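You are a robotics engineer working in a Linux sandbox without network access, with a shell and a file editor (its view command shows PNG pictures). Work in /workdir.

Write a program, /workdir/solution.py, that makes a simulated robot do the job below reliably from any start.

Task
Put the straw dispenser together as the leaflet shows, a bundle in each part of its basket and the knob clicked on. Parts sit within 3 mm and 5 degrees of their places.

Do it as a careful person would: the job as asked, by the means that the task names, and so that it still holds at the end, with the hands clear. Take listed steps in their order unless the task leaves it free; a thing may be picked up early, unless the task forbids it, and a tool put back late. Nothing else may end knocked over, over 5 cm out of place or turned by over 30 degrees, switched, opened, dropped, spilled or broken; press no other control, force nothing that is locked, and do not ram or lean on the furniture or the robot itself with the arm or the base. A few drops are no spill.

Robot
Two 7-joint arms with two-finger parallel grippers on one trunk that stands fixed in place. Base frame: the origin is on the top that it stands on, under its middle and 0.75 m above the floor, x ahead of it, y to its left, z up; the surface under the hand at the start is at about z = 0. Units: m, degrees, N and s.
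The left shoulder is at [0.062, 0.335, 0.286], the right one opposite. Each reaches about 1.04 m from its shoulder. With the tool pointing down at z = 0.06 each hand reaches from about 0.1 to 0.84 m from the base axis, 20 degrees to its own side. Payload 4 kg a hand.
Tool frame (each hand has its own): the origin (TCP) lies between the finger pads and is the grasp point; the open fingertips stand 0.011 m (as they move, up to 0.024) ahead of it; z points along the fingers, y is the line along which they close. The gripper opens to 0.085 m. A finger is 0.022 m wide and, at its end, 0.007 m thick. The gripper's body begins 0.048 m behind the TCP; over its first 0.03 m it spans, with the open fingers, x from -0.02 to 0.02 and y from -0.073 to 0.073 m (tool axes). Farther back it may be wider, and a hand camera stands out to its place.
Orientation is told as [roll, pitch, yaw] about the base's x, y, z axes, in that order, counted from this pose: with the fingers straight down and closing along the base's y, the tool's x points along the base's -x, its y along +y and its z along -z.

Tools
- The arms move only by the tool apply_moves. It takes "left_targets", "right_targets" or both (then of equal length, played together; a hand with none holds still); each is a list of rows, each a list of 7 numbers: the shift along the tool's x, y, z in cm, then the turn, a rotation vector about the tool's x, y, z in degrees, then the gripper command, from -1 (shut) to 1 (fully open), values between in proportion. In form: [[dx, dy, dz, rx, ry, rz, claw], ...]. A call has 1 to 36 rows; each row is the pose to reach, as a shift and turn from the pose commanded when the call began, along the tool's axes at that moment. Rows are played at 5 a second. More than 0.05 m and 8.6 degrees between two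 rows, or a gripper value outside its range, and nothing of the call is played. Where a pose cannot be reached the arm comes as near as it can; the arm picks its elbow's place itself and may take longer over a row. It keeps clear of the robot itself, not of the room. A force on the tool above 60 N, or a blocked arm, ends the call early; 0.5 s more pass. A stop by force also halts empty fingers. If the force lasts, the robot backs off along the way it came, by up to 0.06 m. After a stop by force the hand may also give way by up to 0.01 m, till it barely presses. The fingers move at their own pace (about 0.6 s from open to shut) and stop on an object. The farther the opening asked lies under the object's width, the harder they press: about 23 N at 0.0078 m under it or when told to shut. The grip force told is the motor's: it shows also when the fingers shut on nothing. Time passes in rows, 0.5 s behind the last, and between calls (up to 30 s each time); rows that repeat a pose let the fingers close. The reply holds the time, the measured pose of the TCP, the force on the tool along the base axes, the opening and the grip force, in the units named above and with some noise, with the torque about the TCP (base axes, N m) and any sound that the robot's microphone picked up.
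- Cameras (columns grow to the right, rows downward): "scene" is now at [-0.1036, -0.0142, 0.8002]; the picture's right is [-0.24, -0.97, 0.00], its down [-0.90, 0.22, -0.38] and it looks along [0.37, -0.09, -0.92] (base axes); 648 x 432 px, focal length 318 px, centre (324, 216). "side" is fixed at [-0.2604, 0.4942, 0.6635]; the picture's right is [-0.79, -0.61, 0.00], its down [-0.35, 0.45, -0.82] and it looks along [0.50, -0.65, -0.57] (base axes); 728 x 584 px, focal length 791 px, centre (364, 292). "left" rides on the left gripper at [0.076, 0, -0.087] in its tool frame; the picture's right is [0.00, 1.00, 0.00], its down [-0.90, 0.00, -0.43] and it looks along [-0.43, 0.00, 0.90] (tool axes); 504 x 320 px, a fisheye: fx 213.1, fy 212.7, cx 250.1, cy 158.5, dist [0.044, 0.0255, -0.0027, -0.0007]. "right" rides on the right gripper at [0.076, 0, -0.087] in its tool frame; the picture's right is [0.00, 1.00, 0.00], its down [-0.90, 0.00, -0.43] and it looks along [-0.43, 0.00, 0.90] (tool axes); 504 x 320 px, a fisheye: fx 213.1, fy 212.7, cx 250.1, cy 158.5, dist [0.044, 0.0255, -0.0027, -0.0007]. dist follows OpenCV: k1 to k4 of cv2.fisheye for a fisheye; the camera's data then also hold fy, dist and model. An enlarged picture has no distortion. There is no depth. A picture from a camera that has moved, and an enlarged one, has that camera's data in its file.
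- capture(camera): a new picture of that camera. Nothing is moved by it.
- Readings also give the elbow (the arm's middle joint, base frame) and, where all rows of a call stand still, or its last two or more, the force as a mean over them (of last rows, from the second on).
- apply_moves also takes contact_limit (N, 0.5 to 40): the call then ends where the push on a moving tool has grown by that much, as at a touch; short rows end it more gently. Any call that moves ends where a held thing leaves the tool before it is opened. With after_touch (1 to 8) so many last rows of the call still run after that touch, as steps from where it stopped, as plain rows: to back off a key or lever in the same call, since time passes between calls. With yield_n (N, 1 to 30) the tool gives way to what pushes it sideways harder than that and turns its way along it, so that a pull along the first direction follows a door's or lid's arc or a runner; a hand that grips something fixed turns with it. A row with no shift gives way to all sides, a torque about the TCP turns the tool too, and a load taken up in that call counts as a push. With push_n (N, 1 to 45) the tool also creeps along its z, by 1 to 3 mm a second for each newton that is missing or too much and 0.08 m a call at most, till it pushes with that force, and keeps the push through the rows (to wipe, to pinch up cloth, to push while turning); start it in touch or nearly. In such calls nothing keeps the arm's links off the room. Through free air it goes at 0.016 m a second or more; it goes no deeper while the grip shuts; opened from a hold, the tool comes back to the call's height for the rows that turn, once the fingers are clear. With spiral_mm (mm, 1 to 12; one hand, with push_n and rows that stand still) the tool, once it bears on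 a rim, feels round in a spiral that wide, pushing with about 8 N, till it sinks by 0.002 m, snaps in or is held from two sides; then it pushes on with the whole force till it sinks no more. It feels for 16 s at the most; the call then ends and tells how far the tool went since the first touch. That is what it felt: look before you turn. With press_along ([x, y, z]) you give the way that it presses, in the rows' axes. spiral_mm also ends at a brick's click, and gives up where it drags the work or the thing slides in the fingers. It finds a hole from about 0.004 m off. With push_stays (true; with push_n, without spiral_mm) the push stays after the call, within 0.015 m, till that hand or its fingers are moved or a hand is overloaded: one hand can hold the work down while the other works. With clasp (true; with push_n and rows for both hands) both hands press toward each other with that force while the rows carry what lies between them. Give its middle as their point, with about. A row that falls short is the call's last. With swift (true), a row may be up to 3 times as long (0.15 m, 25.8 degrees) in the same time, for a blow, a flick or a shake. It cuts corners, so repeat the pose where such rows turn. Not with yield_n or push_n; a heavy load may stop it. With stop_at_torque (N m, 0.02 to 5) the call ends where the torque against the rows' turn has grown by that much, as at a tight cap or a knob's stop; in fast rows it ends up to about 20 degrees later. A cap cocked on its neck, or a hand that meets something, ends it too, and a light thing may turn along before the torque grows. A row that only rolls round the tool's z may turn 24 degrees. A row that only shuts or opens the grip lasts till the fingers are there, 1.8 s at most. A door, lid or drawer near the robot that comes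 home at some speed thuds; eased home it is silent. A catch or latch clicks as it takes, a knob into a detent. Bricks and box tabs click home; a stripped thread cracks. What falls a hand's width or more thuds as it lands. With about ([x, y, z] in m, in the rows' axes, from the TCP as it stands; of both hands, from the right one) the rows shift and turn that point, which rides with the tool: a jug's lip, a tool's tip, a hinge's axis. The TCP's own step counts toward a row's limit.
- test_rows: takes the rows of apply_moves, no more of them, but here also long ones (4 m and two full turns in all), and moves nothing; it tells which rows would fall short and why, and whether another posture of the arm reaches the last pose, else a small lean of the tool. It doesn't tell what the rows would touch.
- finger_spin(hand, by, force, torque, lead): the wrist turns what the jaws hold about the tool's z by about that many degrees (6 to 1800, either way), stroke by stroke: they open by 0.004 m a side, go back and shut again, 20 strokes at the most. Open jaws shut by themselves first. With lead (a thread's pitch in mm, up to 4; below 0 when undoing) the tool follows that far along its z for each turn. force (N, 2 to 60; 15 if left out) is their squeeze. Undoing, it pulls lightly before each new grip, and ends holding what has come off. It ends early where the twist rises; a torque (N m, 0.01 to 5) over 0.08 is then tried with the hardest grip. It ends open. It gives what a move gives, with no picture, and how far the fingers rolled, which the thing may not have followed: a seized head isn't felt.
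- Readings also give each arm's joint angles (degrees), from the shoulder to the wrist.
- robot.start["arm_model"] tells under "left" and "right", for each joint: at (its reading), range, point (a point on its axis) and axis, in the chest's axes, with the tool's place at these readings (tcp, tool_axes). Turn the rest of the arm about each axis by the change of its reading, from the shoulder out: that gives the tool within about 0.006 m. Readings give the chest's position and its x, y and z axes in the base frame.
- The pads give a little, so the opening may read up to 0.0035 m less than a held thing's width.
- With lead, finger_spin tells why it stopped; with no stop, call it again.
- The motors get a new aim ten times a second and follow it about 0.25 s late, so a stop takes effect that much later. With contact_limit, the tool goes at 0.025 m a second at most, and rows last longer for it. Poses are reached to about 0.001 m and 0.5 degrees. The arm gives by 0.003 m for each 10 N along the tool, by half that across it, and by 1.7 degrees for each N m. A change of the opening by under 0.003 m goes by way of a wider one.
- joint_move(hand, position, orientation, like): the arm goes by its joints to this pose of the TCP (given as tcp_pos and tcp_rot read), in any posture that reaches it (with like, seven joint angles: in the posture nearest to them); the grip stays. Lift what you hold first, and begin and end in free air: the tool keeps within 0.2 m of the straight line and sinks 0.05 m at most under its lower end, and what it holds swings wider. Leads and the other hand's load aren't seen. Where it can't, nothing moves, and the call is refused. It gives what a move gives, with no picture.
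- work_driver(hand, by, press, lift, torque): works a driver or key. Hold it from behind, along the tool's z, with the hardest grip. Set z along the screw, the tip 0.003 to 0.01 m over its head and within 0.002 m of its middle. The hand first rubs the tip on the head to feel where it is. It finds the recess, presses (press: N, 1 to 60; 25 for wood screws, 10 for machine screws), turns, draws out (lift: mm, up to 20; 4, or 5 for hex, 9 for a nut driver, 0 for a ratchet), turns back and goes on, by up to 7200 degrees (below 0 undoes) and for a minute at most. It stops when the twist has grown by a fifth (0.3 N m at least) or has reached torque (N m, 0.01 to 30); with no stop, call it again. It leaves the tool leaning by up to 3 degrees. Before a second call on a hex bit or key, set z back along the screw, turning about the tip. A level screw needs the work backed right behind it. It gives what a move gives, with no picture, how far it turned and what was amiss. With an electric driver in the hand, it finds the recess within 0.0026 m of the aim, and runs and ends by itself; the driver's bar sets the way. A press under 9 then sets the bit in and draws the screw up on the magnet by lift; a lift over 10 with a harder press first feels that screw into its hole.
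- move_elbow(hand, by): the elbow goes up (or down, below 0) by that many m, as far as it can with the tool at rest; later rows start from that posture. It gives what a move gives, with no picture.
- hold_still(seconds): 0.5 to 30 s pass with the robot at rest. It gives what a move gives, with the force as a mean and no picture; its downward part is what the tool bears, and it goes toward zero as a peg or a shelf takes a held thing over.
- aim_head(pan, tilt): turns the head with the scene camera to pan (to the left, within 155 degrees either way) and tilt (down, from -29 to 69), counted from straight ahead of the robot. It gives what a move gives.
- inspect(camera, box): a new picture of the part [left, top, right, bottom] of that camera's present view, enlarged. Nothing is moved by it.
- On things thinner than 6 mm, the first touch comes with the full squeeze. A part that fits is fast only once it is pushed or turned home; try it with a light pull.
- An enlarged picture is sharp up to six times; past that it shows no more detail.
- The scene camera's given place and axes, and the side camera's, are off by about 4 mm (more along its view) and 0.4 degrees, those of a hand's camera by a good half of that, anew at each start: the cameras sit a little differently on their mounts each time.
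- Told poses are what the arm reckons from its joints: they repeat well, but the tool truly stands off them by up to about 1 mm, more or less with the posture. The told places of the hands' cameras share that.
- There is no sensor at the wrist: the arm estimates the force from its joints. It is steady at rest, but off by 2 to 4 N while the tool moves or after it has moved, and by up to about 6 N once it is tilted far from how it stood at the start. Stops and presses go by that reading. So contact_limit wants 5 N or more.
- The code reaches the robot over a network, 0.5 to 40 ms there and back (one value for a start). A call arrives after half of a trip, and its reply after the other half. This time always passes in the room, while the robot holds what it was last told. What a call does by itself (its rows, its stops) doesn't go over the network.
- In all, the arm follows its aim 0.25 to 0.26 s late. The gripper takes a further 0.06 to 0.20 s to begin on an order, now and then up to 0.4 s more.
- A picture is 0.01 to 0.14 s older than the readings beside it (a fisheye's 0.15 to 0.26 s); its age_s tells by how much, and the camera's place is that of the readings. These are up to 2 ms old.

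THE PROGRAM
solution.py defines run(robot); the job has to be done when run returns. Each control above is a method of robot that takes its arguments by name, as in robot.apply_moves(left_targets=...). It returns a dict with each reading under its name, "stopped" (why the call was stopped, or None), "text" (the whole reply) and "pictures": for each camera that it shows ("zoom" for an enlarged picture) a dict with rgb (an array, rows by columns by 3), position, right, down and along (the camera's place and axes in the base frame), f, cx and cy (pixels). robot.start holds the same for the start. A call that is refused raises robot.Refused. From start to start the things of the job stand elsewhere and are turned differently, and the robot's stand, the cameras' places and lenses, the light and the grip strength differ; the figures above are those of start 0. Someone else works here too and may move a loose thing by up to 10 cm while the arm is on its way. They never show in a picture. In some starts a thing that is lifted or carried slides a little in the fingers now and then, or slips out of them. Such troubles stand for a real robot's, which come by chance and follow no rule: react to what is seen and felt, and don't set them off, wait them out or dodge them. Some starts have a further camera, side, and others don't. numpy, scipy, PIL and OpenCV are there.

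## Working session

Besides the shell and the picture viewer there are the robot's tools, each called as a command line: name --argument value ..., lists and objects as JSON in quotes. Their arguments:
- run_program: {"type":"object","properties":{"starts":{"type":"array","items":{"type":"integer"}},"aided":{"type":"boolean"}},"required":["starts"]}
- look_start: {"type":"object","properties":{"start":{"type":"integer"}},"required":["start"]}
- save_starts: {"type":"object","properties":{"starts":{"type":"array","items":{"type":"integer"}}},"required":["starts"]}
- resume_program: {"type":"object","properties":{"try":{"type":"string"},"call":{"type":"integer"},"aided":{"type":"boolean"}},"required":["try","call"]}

Start 0 reads:
time: 0.0
left_tcp_pos: [0.3681, 0.077, 0.3366]
left_tcp_rot: [-0.1, 0.0, -0.1]
left_contact_force: [0.0, 0.0, 0.0]
left_torque: [0.0, 0.0, 0.0]
left_gripper_width: 0.0852
left_grip_force: 0.1
left_joint angles: [27.7, 12.8, -14.7, 86.8, 3.2, 80.7, 137.6]
left_elbow: [0.144, 0.292, 0.696]
right_tcp_pos: [0.4885, -0.2374, 0.2934]
right_tcp_rot: [0.0, -0.1, 0.0]
right_contact_force: [0.0, 0.0, 0.0]
right_torque: [0.0, 0.0, 0.0]
right_gripper_width: 0.0852
right_grip_force: 0.1
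right_joint angles: [-26.6, 31.2, -63.6, 84.9, 28.1, 81.0, 142.0]
right_elbow: [0.247, -0.4341, 0.6489]
chest position: [0.0001, 0.0, 0.2859]
chest axes: [[1.0, -0.0002, 0.0], [0.0002, 1.0, 0.0], [0.0, 0.0, 1.0]]
head pan, tilt: [-14.1, 67.4]
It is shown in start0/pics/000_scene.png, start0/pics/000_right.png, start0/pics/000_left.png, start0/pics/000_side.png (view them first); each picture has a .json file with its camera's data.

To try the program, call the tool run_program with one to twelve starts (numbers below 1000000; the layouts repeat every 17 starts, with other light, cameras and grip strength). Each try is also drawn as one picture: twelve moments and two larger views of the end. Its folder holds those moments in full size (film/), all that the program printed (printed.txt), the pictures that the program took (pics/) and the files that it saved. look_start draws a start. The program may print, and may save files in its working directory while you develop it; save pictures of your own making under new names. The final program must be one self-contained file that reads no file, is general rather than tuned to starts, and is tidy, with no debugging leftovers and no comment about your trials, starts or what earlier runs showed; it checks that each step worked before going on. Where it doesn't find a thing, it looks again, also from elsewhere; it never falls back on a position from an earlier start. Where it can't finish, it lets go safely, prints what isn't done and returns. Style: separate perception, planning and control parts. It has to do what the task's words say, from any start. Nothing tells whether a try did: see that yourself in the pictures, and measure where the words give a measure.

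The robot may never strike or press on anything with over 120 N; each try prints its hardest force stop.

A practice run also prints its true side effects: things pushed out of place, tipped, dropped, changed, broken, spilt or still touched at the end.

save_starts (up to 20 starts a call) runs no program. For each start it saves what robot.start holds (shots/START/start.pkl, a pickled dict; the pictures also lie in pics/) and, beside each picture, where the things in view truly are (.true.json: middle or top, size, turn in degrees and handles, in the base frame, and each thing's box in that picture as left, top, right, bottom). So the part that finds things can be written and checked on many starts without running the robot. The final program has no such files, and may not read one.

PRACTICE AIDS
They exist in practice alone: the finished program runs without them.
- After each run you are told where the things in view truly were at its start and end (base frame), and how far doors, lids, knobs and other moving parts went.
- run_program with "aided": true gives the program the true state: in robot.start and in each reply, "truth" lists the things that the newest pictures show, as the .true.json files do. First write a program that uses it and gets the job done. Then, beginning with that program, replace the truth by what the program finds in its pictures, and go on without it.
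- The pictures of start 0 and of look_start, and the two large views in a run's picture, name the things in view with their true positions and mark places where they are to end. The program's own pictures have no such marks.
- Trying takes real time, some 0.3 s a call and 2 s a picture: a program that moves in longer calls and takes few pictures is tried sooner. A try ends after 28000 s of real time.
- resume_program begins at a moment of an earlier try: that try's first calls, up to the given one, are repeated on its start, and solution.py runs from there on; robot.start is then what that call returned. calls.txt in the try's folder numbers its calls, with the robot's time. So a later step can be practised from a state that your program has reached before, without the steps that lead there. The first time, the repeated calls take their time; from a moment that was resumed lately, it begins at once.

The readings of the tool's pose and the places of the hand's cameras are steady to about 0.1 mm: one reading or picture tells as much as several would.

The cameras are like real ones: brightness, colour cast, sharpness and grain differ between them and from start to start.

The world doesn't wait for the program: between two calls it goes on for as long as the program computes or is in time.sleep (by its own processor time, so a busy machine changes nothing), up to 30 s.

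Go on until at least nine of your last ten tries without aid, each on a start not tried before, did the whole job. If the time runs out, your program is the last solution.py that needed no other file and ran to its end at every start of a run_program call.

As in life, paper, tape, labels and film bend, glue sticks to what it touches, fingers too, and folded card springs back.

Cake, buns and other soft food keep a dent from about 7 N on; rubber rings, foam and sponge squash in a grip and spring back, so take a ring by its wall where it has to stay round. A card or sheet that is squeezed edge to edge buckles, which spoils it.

```bash
cd /workdir; ls -laR . | head -50; cat start0/pics/*.json; nproc; free -g; python3 -c "import cv2, scipy, numpy; print(cv2.__version__, scipy.__version__, numpy.__version__)"
```

```text
.:
total 16
drwxr-xr-x  4 agent agent 4096 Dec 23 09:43 .
drwxr-xr-x 22 root  root  4096 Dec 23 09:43 ..
drwxr-xr-x  2 agent agent 4096 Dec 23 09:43 pics
drwxr-xr-x  3 agent agent 4096 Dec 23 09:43 start0

./pics:
total 8
drwxr-xr-x 2 agent agent 4096 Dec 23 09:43 .
drwxr-xr-x 4 agent agent 4096 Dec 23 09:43 ..

./start0:
total 12
drwxr-xr-x 3 agent agent 4096 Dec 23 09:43 .
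drwxr-xr-x 4 agent agent 4096 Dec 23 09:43 ..
drwxr-xr-x 2 agent agent 4096 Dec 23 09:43 pics

./start0/pics:
total 1620
drwxr-xr-x 2 agent agent   4096 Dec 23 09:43 .
drwxr-xr-x 3 agent agent   4096 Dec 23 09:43 ..
-rw-r--r-- 1 agent agent    272 Jan  1  1970 000_left.json
-rw-r--r-- 1 agent agent 250097 Jan  1  1970 000_left.png
-rw-r--r-- 1 agent agent    269 Jan  1  1970 000_right.json
-rw-r--r-- 1 agent agent 255573 Jan  1  1970 000_right.png
-rw-r--r-- 1 agent agent    200 Jan  1  1970 000_scene.json
-rw-r--r-- 1 agent agent 391697 Jan  1  1970 000_scene.png
-rw-r--r-- 1 agent agent    199 Jan  1  1970 000_side.json
-rw-r--r-- 1 agent agent 726790 Jan  1  1970 000_side.png
{"position": [0.2918, 0.0774, 0.4242], "right": [0.0019, 1.0, -0.0016], "down": [0.9036, -0.001, 0.4285], "along": [0.4285, -0.0023, -0.9036], "f": 213.1, "cx": 250.1, "cy": 158.5, "fy": 212.7, "dist": [0.044, 0.0255, -0.0027, -0.0007], "model": "fisheye", "age_s": 0.165}{"position": [0.4135, -0.2375, 0.38], "right": [0.0009, 1.0, -0.0007], "down": [0.903, -0.0004, 0.4297], "along": [0.4297, -0.001, -0.903], "f": 213.1, "cx": 250.1, "cy": 158.5, "fy": 212.7, "dist": [0.044, 0.0255, -0.0027, -0.0007], "model": "fisheye", "age_s": 0.211}{"position": [-0.1036, -0.0142, 0.8002], "right": [-0.2437, -0.9699, 0.0], "down": [-0.8951, 0.2249, -0.3849], "along": [0.3733, -0.0938, -0.923], "f": 318.3, "cx": 324.0, "cy": 216.0, "age_s": 0.114}{"position": [-0.2604, 0.4942, 0.6635], "right": [-0.7918, -0.6108, 0.0], "down": [-0.3477, 0.4507, -0.8221], "along": [0.5022, -0.651, -0.5693], "f": 790.6, "cx": 364.0, "cy": 292.0, "age_s": 0.114}2
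               total        used        free      shared  buff/cache   available
Mem:               3           0           3           0           0           3
Swap:              0           0           0
4.12.0 1.16.1 2.3.5
```

View /workdir/start0/pics/000_scene.png

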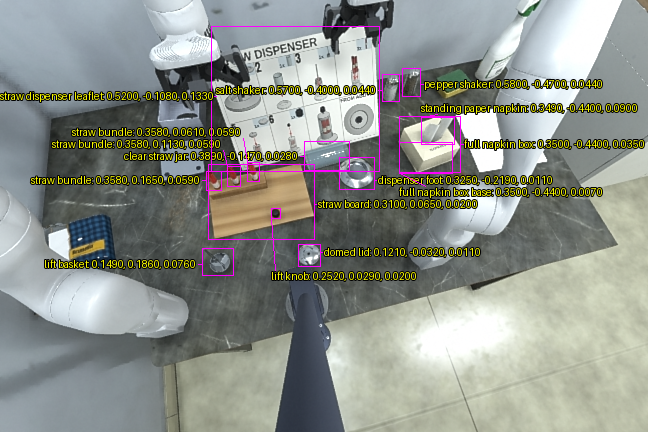

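View /workdir/start0/pics/000_side.png

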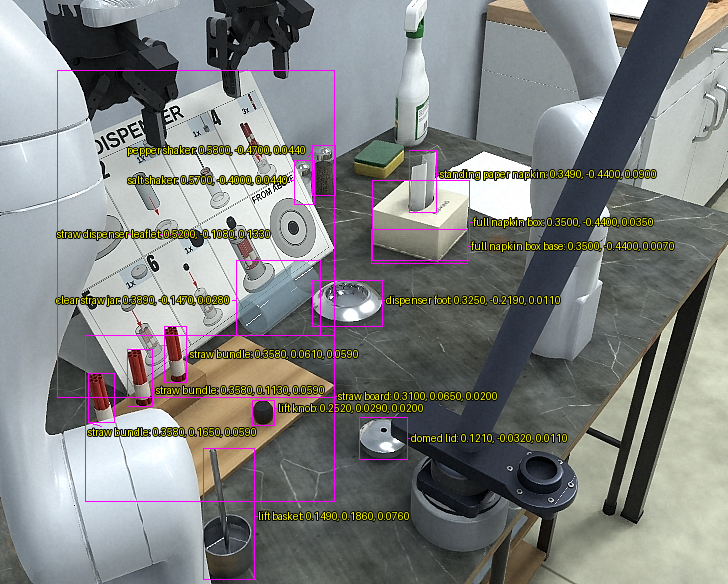

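View /workdir/start0/pics/000_left.png

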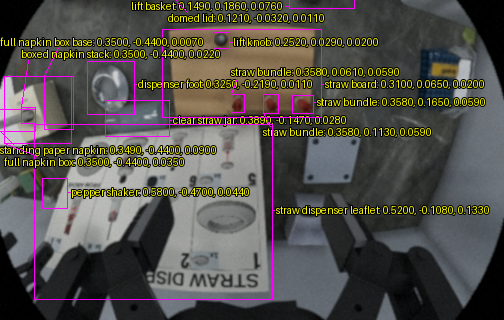

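View /workdir/start0/pics/000_right.png

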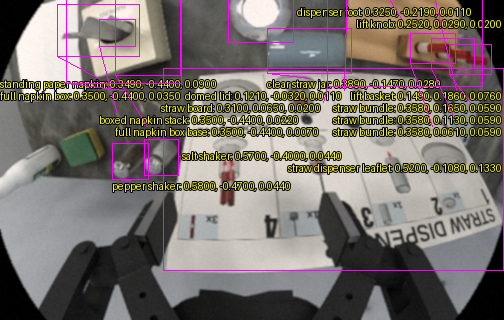

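save_starts --starts '[0,1,2,3,4,5,6,7,8,9,10,11,12,13,14,15,16]'

```text
shots/0: start.pkl, pics/000_scene.true.json, pics/000_right.true.json, pics/000_left.true.json, pics/000_side.true.json
shots/1: start.pkl, pics/000_scene.true.json, pics/000_right.true.json, pics/000_left.true.json, pics/000_side.true.json
shots/2: start.pkl, pics/000_scene.true.json, pics/000_right.true.json, pics/000_left.true.json, pics/000_side.true.json
shots/3: start.pkl, pics/000_scene.true.json, pics/000_right.true.json, pics/000_left.true.json, pics/000_side.true.json
shots/4: start.pkl, pics/000_scene.true.json, pics/000_right.true.json, pics/000_left.true.json, pics/000_side.true.json
shots/5: start.pkl, pics/000_scene.true.json, pics/000_right.true.json, pics/000_left.true.json, pics/000_side.true.json
shots/6: start.pkl, pics/000_scene.true.json, pics/000_right.true.json, pics/000_left.true.json, pics/000_side.true.json
shots/7: start.pkl, pics/000_scene.true.json, pics/000_right.true.json, pics/000_left.true.json, pics/000_side.true.json
shots/8: start.pkl, pics/000_scene.true.json, pics/000_right.true.json, pics/000_left.true.json, pics/000_side.true.json
shots/9: start.pkl, pics/000_scene.true.json, pics/000_right.true.json, pics/000_left.true.json, pics/000_side.true.json
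shots/10: start.pkl, pics/000_scene.true.json, pics/000_right.true.json, pics/000_left.true.json, pics/000_side.true.json
shots/11: start.pkl, pics/000_scene.true.json, pics/000_right.true.json, pics/000_left.true.json, pics/000_side.true.json
shots/12: start.pkl, pics/000_scene.true.json, pics/000_right.true.json, pics/000_left.true.json, pics/000_side.true.json
shots/13: start.pkl, pics/000_scene.true.json, pics/000_right.true.json, pics/000_left.true.json, pics/000_side.true.json
shots/14: start.pkl, pics/000_scene.true.json, pics/000_right.true.json, pics/000_left.true.json, pics/000_side.true.json
shots/15: start.pkl, pics/000_scene.true.json, pics/000_right.true.json, pics/000_left.true.json, pics/000_side.true.json
shots/16: start.pkl, pics/000_scene.true.json, pics/000_right.true.json, pics/000_left.true.json, pics/000_side.true.json
```

```bash
cd /workdir; cat > solution.py <<'E'
import numpy as np
from PIL import Image
def run(robot):
    print({k:v for k,v in robot.start.items() if k!='pictures'})
    r=robot.inspect(camera='scene',box=[200,20,390,190]); print(r['text'])
    r=robot.inspect(camera='scene',box=[205,40,300,115])
    r=robot.inspect(camera='scene',box=[290,25,385,105])
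    r=robot.inspect(camera='scene',box=[205,100,300,175])
    r=robot.inspect(camera='scene',box=[290,95,385,175])
    r=robot.inspect(camera='scene',box=[290,130,385,200])
    r=robot.inspect(camera='scene',box=[195,155,330,280])
    print({k:(v if k!='rgb' else v.shape) for k,v in r['pictures']['zoom'].items()})
    r=robot.inspect(camera='side',box=[60,70,340,400])
    r=robot.inspect(camera='side',box=[220,240,400,350])
    r=robot.inspect(camera='side',box=[170,430,290,584])
    r=robot.inspect(camera='side',box=[70,310,200,440])
    r=robot.inspect(camera='side',box=[240,380,420,480])
    print([m for m in dir(robot)])
E
```

```text
(no output)
```

run_program --starts '[0]' --aided true

```text
start 0: the program ran to its end; ended at 0 s after 12 calls; force stops 0; side effects: none; picture: runs/002_start0/film.png
truly, at the start (base frame, m): dispenser foot middle [0.325, -0.219, 0.011], turned -103.0 degrees; clear straw jar middle [0.389, -0.147, 0.028], turned -176.0 degrees; lift basket middle [0.149, 0.186, 0.076], turned 108.0 degrees; straw bundle middle [0.358, 0.165, 0.059], turned -90.0 degrees; straw bundle middle [0.358, 0.113, 0.059], turned -90.0 degrees; straw bundle middle [0.358, 0.061, 0.059], turned -90.0 degrees; domed lid middle [0.121, -0.032, 0.011], turned 64.0 degrees; lift knob middle [0.252, 0.029, 0.02], turned -2.0 degrees; straw dispenser leaflet middle [0.52, -0.108, 0.133], turned -87.0 degrees; salt shaker middle [0.57, -0.4, 0.044], turned -90.0 degrees; standing paper napkin middle [0.349, -0.44, 0.09], its own corners [[0.348, -0.408, 0.04], [0.353, -0.472, 0.04], [0.355, -0.482, 0.138], [0.342, -0.398, 0.138]], 8% lying open; straw board middle [0.31, 0.065, 0.02], turned -90.0 degrees; full napkin box middle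 [0.35, -0.44, 0.035], turned -82.0 degrees; pepper shaker middle [0.58, -0.47, 0.044], turned -90.0 degrees; boxed napkin stack middle [0.35, -0.44, 0.022]; full napkin box base middle [0.35, -0.44, 0.007], turned -82.0 degrees
truly, at the end (base frame, m): dispenser foot middle [0.325, -0.219, 0.011], turned -103.0 degrees; clear straw jar middle [0.389, -0.147, 0.028], turned -176.0 degrees; lift basket middle [0.149, 0.186, 0.076], turned 108.0 degrees; straw bundle middle [0.358, 0.165, 0.059], turned -90.0 degrees; straw bundle middle [0.358, 0.113, 0.059], turned -90.0 degrees; straw bundle middle [0.358, 0.061, 0.059], turned -90.0 degrees; domed lid middle [0.121, -0.032, 0.011], turned 64.0 degrees; lift knob middle [0.252, 0.029, 0.02], turned -2.0 degrees; straw dispenser leaflet middle [0.52, -0.108, 0.133], turned -87.0 degrees; salt shaker middle [0.57, -0.4, 0.044], turned -90.0 degrees; standing paper napkin middle [0.349, -0.44, 0.09], its own corners [[0.348, -0.408, 0.04], [0.353, -0.472, 0.04], [0.355, -0.482, 0.138], [0.342, -0.398, 0.138]], 8% lying open; straw board middle [0.31, 0.065, 0.02], turned -90.0 degrees; full napkin box middle [0.35, -0.44, 0.035], turned -82.0 degrees; pepper shaker middle [0.58, -0.47, 0.044], turned -90.0 degrees; boxed napkin stack middle [0.35, -0.44, 0.022]; full napkin box base middle [0.35, -0.44, 0.007], turned -82.0 degrees
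, [0.292, -0.396, 0.038], [0.306, -0.498, 0.029]], 'top_z': 0.039}, {'name': 'full napkin box base', 'centre': [0.35, -0.44, 0.007], 'size': [0.119, 0.119, 0.014], 'yaw': -82.0, 'tilt': 180, 'foot_top_z': [0.0, 0.014]}], 'arm_model': {'left': {'at': [27.7, 12.84, -14.65, 86.84, 3.24, 80.7, 137.56], 'range': [[-175.0, 175.0], [-126.0, 126.0], [-175.0, 175.0], [2.0, 145.0], [-175.0, 175.0], [-117.0, 117.0], [-175.0, 175.0]], 'point': [[0.06, 0.33, -0.1283], [0.0625, 0.3348, 0.0], [0.1068, 0.3187, 0.2052], [0.144, 0.2922, 0.4106], [0.2913, 0.1484, 0.3775], [0.3682, 0.0776, 0.3604], [0.3682, 0.0774, 0.193]], 'axis': [[0.0, 0.0, -1.0], [0.4648, 0.8854, 0.0], [0.1967, -0.1033, 0.975], [0.6681, 0.7419, -0.0562], [0.7273, -0.6672, -0.1609], [0.6759, 0.737, -0.0005], [0.0003, -0.0009, -1.0]], 'slides': [False, False, False, False, False, False, False], 'tcp': [0.3682, 0.0772, 0.0509], 'tool_axes': [[-1.0, 0.0014, -0.0003], [0.0014, 1.0, -0.0009], [0.0003, -0.0009, -1.0]]}, 'right': {'at': [-26.59, 31.25, -63.61, 84.95, 28.1, 81.05, 142.0], 'range': [[-175.0, 175.0], [-126.0, 126.0], [-175.0, 175.0], [2.0, 145.0], [-175.0, 175.0], [-117.0, 117.0], [-175.0, 175.0]], 'point': [[0.06, -0.33, -0.1283], [0.0576, -0.3348, 0.0], [0.1523, -0.3894, 0.1799], [0.2468, -0.4335, 0.3627], [0.4061, -0.302, 0.3335], [0.4884, -0.2375, 0.3171], [0.4885, -0.2373, 0.1497]], 'axis': [[0.0, 0.0, 1.0], [0.4475, 0.8943, 0.0], [-0.4639, 0.2322, -0.8549], [-0.4859, 0.7403, 0.4647], [-0.7787, -0.6081, 0.1545], [-0.6155, 0.7881, -0.0007], [-0.0013, -0.0002, 1.0]], 'slides': [False, False, False, False, False, False, False], 'tcp': [0.4887, -0.2373, 0.0076], 'tool_axes': [[-1.0, 0.0002, -0.0013], [0.0002, 1.0, 0.0002], [0.0013, 0.0002, -1.0]]}}}
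2.54 times; it has an f, cx and cy of its own
{'position': array([-0.1036, -0.0142,  0.8002]), 'right': array([-0.2435, -0.9699,  0.    ]), 'down': array([-0.8952,  0.2247, -0.3849]), 'along': array([ 0.3733, -0.0937, -0.923 ]), 'f': 1100.2, 'cx': 536.5, 'cy': 210.8, 'age_s': 0.115, 'rgb': (432, 648, 3)}
['Refused', '__class__', '__delattr__', '__dict__', '__dir__', '__doc__', '__eq__', '__firstlineno__', '__format__', '__ge__', '__getattr__', '__getattribute__', '__getstate__', '__gt__', '__hash__', '__init__', '__init_subclass__', '__le__', '__lt__', '__module__', '__ne__', '__new__', '__reduce__', '__reduce_ex__', '__repr__', '__setattr__', '__sizeof__', '__static_attributes__', '__str__', '__subclasshook__', '__weakref__', '_answer', '_n', 'start']
```

```bash
cd /workdir; ls -R runs/002_start0 shots/0; cat runs/002_start0/printed.txt | cut -c1-7000; cat shots/0/pics/000_scene.true.json
```

```text
runs/002_start0:
calls.txt
film
film.png
pics
printed.txt
solution.py

runs/002_start0/film:
00_0s.png
01_0s.png
02_0s.png
03_0s.png
04_0s.png
05_0s.png
06_0s.png
07_0s.png
08_0s.png
09_0s.png
10_0s.png
11_0s.png

runs/002_start0/pics:
000_left.json
000_left.png
000_right.json
000_right.png
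000_scene.json
000_scene.png
000_side.json
000_side.png
001_zoom.json
001_zoom.png
002_zoom.json
002_zoom.png
003_zoom.json
003_zoom.png
004_zoom.json
004_zoom.png
005_zoom.json
005_zoom.png
006_zoom.json
006_zoom.png
007_zoom.json
007_zoom.png
008_zoom.json
008_zoom.png
009_zoom.json
009_zoom.png
010_zoom.json
010_zoom.png
011_zoom.json
011_zoom.png
012_zoom.json
012_zoom.png

shots/0:
pics
start.pkl

shots/0/pics:
000_left.json
000_left.png
000_left.true.json
000_right.json
000_right.png
000_right.true.json
000_scene.json
000_scene.png
000_scene.true.json
000_side.json
000_side.png
000_side.true.json
{'stopped': None, 'text': 'time: 0.0\nleft_tcp_pos: [0.3681, 0.077, 0.3366]\nleft_tcp_rot: [-0.1, 0.0, -0.1]\nleft_contact_force: [0.0, 0.0, 0.0]\nleft_torque: [0.0, 0.0, 0.0]\nleft_gripper_width: 0.0852\nleft_grip_force: 0.1\nleft_joint angles: [27.7, 12.8, -14.7, 86.8, 3.2, 80.7, 137.6]\nleft_elbow: [0.144, 0.292, 0.696]\nright_tcp_pos: [0.4885, -0.2374, 0.2934]\nright_tcp_rot: [0.0, -0.1, 0.0]\nright_contact_force: [0.0, 0.0, 0.0]\nright_torque: [0.0, 0.0, 0.0]\nright_gripper_width: 0.0852\nright_grip_force: 0.1\nright_joint angles: [-26.6, 31.2, -63.6, 84.9, 28.1, 81.0, 142.0]\nright_elbow: [0.247, -0.4341, 0.6489]\nchest position: [0.0001, 0.0, 0.2859]\nchest axes: [[1.0, -0.0002, 0.0], [0.0002, 1.0, 0.0], [0.0, 0.0, 1.0]]\nhead pan, tilt: [-14.1, 67.4]', 'time': 0.0, 'left_tcp_pos': [0.3681, 0.077, 0.3366], 'left_tcp_rot': [-0.1, 0.0, -0.1], 'left_contact_force': [0.0, 0.0, 0.0], 'left_torque': [0.0, 0.0, 0.0], 'left_gripper_width': 0.0852, 'left_grip_force': 0.1, 'left_joint angles': [27.7, 12.8, -14.7, 86.8, 3.2, 80.7, 137.6], 'left_elbow': [0.144, 0.292, 0.696], 'right_tcp_pos': [0.4885, -0.2374, 0.2934], 'right_tcp_rot': [0.0, -0.1, 0.0], 'right_contact_force': [0.0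, 0.0, 0.0], 'right_torque': [0.0, 0.0, 0.0], 'right_gripper_width': 0.0852, 'right_grip_force': 0.1, 'right_joint angles': [-26.6, 31.2, -63.6, 84.9, 28.1, 81.0, 142.0], 'right_elbow': [0.247, -0.4341, 0.6489], 'chest position': [0.0001, 0.0, 0.2859], 'chest axes': [[1.0, -0.0002, 0.0], [0.0002, 1.0, 0.0], [0.0, 0.0, 1.0]], 'head pan, tilt': [-14.1, 67.4], 'truth': [{'name': 'dispenser foot', 'centre': [0.325, -0.219, 0.011], 'size': [0.1, 0.1, 0.022], 'yaw': -103.0, 'tilt': 0, 'foot_top_z': [0.0, 0.022]}, {'name': 'clear straw jar', 'centre': [0.389, -0.147, 0.028], 'size': [0.056, 0.056, 0.118], 'yaw': -176.0, 'tilt': 90, 'foot_top_z': [-0.009, 0.065]}, {'name': 'lift basket', 'centre': [0.149, 0.186, 0.076], 'size': [0.049, 0.049, 0.152], 'yaw': 108.0, 'tilt': 0, 'foot_top_z': [0.0, 0.152]}, {'name': 'straw bundle', 'centre': [0.358, 0.165, 0.059], 'size': [0.017, 0.017, 0.102], 'yaw': -90.0, 'tilt': 0, 'foot_top_z': [0.008, 0.11]}, {'name': 'straw bundle', 'centre': [0.358, 0.113, 0.059], 'size': [0.017, 0.017, 0.102], 'yaw': -90.0, 'tilt': 0, 'foot_top_z': [0.008, 0.11]}, {'name': 'straw bundle', 'centre': [0.358, 0.061, 0.059], 'size': [0.017, 0.017, 0.102], 'yaw': -90.0, 'tilt': 0, 'foot_top_z': [0.008, 0.11]}, {'name': 'domed lid', 'centre': [0.121, -0.032, 0.011], 'size': [0.056, 0.056, 0.022], 'yaw': 64.0, 'tilt': 0, 'foot_top_z': [0.0, 0.022]}, {'name': 'lift knob', 'centre': [0.252, 0.029, 0.02], 'size': [0.024, 0.024, 0.024], 'yaw': -2.0, 'tilt': 0, 'foot_top_z': [0.008, 0.032]}, {'name': 'straw dispenser leaflet', 'centre': [0.52, -0.108, 0.133], 'size': [0.42, 0.193, 0.265], 'yaw': -87.0, 'tilt': 0, 'foot_top_z': [0.0, 0.265]}, {'name': 'salt shaker', 'centre': [0.57, -0.4, 0.044], 'size': [0.042, 0.042, 0.088], 'yaw': -90.0, 'tilt': 0, 'foot_top_z': [0.0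, 0.088]}, {'name': 'standing paper napkin', 'centre': [0.349, -0.44, 0.09], 'corners': [[0.355, -0.482, 0.138], [0.342, -0.398, 0.138], [0.342, -0.398, 0.138], [0.355, -0.482, 0.138]], 'top_z': 0.141, 'own_corners': [[0.348, -0.408, 0.04], [0.353, -0.472, 0.04], [0.355, -0.482, 0.138], [0.342, -0.398, 0.138]], 'lies_open': 0.08}, {'name': 'straw board', 'centre': [0.31, 0.065, 0.02], 'size': [0.27, 0.17, 0.04], 'yaw': -90.0, 'tilt': 0, 'foot_top_z': [0.0, 0.04]}, {'name': 'full napkin box', 'centre': [0.35, -0.44, 0.035], 'size': [0.116, 0.116, 0.06], 'yaw': -82.0, 'tilt': 180, 'foot_top_z': [0.005, 0.065]}, {'name': 'pepper shaker', 'centre': [0.58, -0.47, 0.044], 'size': [0.042, 0.042, 0.088], 'yaw': -90.0, 'tilt': 0, 'foot_top_z': [0.0, 0.088]}, {'name': 'boxed napkin stack', 'centre': [0.35, -0.44, 0.022], 'corners': [[0.408, -0.484, 0.027], [0.394, -0.383, 0.038], [0.292, -0.396, 0.038], [0.306, -0.498, 0.029]], 'top_z': 0.039}, {'name': 'full napkin box base', 'centre': [0.35, -0.44, 0.007], 'size': [0.119, 0.119, 0.014], 'yaw': -82.0, 'tilt': 180, 'foot_top_z': [0.0, 0.014]}], 'arm_model': {'left': {'at': [27.7, 12.84, -14.65, 86.84, 3.24, 80.7, 137.56], 'range': [[-175.0, 175.0], [-126.0, 126.0], [-175.0, 175.0], [2.0, 145.0], [-175.0, 175.0], [-117.0, 117.0], [-175.0, 175.0]], 'point': [[0.06, 0.33, -0.1283], [0.0625, 0.3348, 0.0], [0.1068, 0.3187, 0.2052], [0.144, 0.2922, 0.4106], [0.2913, 0.1484, 0.3775], [0.3682, 0.0776, 0.3604], [0.3682, 0.0774, 0.193]], 'axis': [[0.0, 0.0, -1.0], [0.4648, 0.8854, 0.0], [0.1967, -0.1033, 0.975], [0.6681, 0.7419, -0.0562], [0.7273, -0.6672, -0.1609], [0.6759, 0.737, -0.0005], [0.0003, -0.0009, -1.0]], 'slides': [False, False, False, False, False, False, False], 'tcp': [0.3682, 0.0772, 0.0509], 'tool_axes': [[-1.0, 0.0014, -0.0003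], [0.0014, 1.0, -0.0009], [0.0003, -0.0009, -1.0]]}, 'right': {'at': [-26.59, 31.25, -63.61, 84.95, 28.1, 81.05, 142.0], 'range': [[-175.0, 175.0], [-126.0, 126.0], [-175.0, 175.0], [2.0, 145.0], [-175.0, 175.0], [-117.0, 117.0], [-175.0, 175.0]], 'point': [[0.06, -0.33, -0.1283], [0.0576, -0.3348, 0.0], [0.1523, -0.3894, 0.1799], [0.2468, -0.4335, 0.3627], [0.4061, -0.302, 0.3335], [0.4884, -0.2375, 0.3171], [0.4885, -0.2373, 0.1497]], 'axis': [[0.0, 0.0, 1.0], [0.4475, 0.8943, 0.0], [-0.4639, 0.2322, -0.8549], [-0.4859, 0.7403, 0.4647], [-0.7787, -0.6081, 0.1545], [-0.6155, 0.7881, -0.0007], [-0.0013, -0.0002, 1.0]], 'slides': [False, False, False, False, False, False, False], 'tcp': [0.4887, -0.2373, 0.0076], 'tool_axes': [[-1.0, 0.0002, -0.0013], [0.0002, 1.0, 0.0002], [0.0013, 0.0002, -1.0]]}}}
2.54 times; it has an f, cx and cy of its own
{'position': array([-0.1036, -0.0142,  0.8002]), 'right': array([-0.2435, -0.9699,  0.    ]), 'down': array([-0.8952,  0.2247, -0.3849]), 'along': array([ 0.3733, -0.0937, -0.923 ]), 'f': 1100.2, 'cx': 536.5, 'cy': 210.8, 'age_s': 0.115, 'rgb': (432, 648, 3)}
['Refused', '__class__', '__delattr__', '__dict__', '__dir__', '__doc__', '__eq__', '__firstlineno__', '__format__', '__ge__', '__getattr__', '__getattribute__', '__getstate__', '__gt__', '__hash__', '__init__', '__init_subclass__', '__le__', '__lt__', '__module__', '__ne__', '__new__', '__reduce__', '__reduce_ex__', '__repr__', '__setattr__', '__sizeof__', '__static_attributes__', '__str__', '__subclasshook__', '__weakref__', '_answer', '_n', 'start']
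{"time_s": 0.0, "things": [{"name": "dispenser foot", "centre": [0.325, -0.219, 0.011], "size": [0.1, 0.1, 0.022], "yaw": -103.0, "tilt": 0, "foot_top_z": [0.0, 0.022], "box": [339, 157, 374, 189]}, {"name": "clear straw jar", "centre": [0.389, -0.147, 0.028], "size": [0.056, 0.056, 0.118], "yaw": -176.0, "tilt": 90, "foot_top_z": [-0.009, 0.065], "box": [304, 141, 349, 170]}, {"name": "lift basket", "centre": [0.149, 0.186, 0.076], "size": [0.049, 0.049, 0.152], "yaw": 108.0, "tilt": 0, "foot_top_z": [0.0, 0.152], "box": [202, 248, 233, 275]}, {"name": "straw bundle", "centre": [0.358, 0.165, 0.059], "size": [0.017, 0.017, 0.102], "yaw": -90.0, "tilt": 0, "foot_top_z": [0.008, 0.11], "box": [206, 171, 221, 190]}, {"name": "straw bundle", "centre": [0.358, 0.113, 0.059], "size": [0.017, 0.017, 0.102], "yaw": -90.0, "tilt": 0, "foot_top_z": [0.008, 0.11], "box": [227, 166, 240, 186]}, {"name": "straw bundle", "centre": [0.358, 0.061, 0.059], "size": [0.017, 0.017, 0.102], "yaw": -90.0, "tilt": 0, "foot_top_z": [0.008, 0.11], "box": [247, 162, 259, 181]}, {"name": "domed lid", "centre": [0.121, -0.032, 0.011], "size": [0.056, 0.056, 0.022], "yaw": 64.0, "tilt": 0, "foot_top_z": [0.0, 0.022], "box": [298, 244, 320, 266]}, {"name": "lift knob", "centre": [0.252, 0.029, 0.02], "size": [0.024, 0.024, 0.024], "yaw": -2.0, "tilt": 0, "foot_top_z": [0.008, 0.032], "box": [271, 208, 280, 218]}, {"name": "straw dispenser leaflet", "centre": [0.52, -0.108, 0.133], "size": [0.42, 0.193, 0.265], "yaw": -87.0, "tilt": 0, "foot_top_z": [0.0, 0.265], "box": [211, 26, 379, 171]}, {"name": "salt shaker", "centre": [0.57, -0.4, 0.044], "size": [0.042, 0.042, 0.088], "yaw": -90.0, "tilt": 0, "foot_top_z": [0.0, 0.088], "box": [382, 74, 399, 101]}, {"name": "standing paper napkin", "centre":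 [0.349, -0.44, 0.09], "corners": [[0.355, -0.482, 0.138], [0.342, -0.398, 0.138], [0.342, -0.398, 0.138], [0.355, -0.482, 0.138]], "top_z": 0.141, "own_corners": [[0.348, -0.408, 0.04], [0.353, -0.472, 0.04], [0.355, -0.482, 0.138], [0.342, -0.398, 0.138]], "lies_open": 0.08, "box": [421, 117, 454, 144]}, {"name": "straw board", "centre": [0.31, 0.065, 0.02], "size": [0.27, 0.17, 0.04], "yaw": -90.0, "tilt": 0, "foot_top_z": [0.0, 0.04], "box": [208, 164, 314, 239]}, {"name": "full napkin box", "centre": [0.35, -0.44, 0.035], "size": [0.116, 0.116, 0.06], "yaw": -82.0, "tilt": 180, "foot_top_z": [0.005, 0.065], "box": [399, 116, 460, 172]}, {"name": "pepper shaker", "centre": [0.58, -0.47, 0.044], "size": [0.042, 0.042, 0.088], "yaw": -90.0, "tilt": 0, "foot_top_z": [0.0, 0.088], "box": [402, 68, 420, 96]}, {"name": "boxed napkin stack", "centre": [0.35, -0.44, 0.022], "corners": [[0.408, -0.484, 0.027], [0.394, -0.383, 0.038], [0.292, -0.396, 0.038], [0.306, -0.498, 0.029]], "top_z": 0.039}, {"name": "full napkin box base", "centre": [0.35, -0.44, 0.007], "size": [0.119, 0.119, 0.014], "yaw": -82.0, "tilt": 180, "foot_top_z": [0.0, 0.014], "box": [399, 142, 452, 173]}]}
```

View /workdir/runs/002_start0/pics/001_zoom.png

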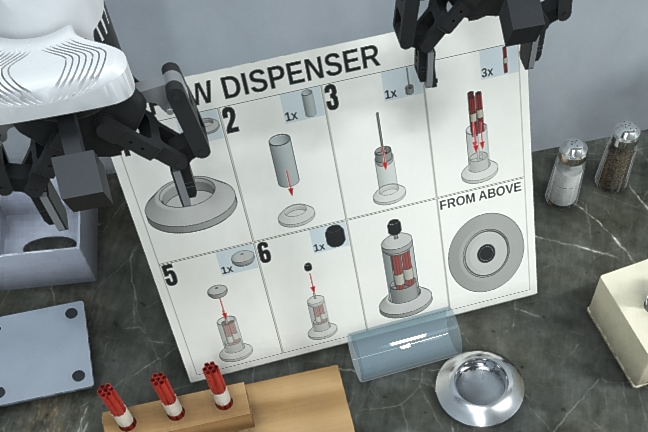

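```bash
cd /workdir; mkdir -p tmp; cat > mont.py <<'E'
import sys
from PIL import Image
def mont(files,out,cols=2,scale=1.0):
    ims=[Image.open(f).convert('RGB') if isinstance(f,str) else Image.fromarray(f) for f in files]
    ims=[i.resize((int(i.width*scale),int(i.height*scale)),Image.LANCZOS) if scale!=1 else i for i in ims]
    w=max(i.width for i in ims);h=max(i.height for i in ims)
    rows=(len(ims)+cols-1)//cols
    M=Image.new('RGB',(w*cols,h*rows))
    for k,i in enumerate(ims): M.paste(i,((k%cols)*w,(k//cols)*h))
    M.save(out)
if __name__=='__main__':
    mont(sys.argv[4:],sys.argv[1],int(sys.argv[2]),float(sys.argv[3]))
E
P=runs/002_start0/pics; python3 mont.py tmp/a.png 2 1 $P/00[2-5]_zoom.png;  python3 mont.py tmp/b.png 2 1 $P/009_zoom.png $P/01[0-2]_zoom.png
```

```text
(no output)
```

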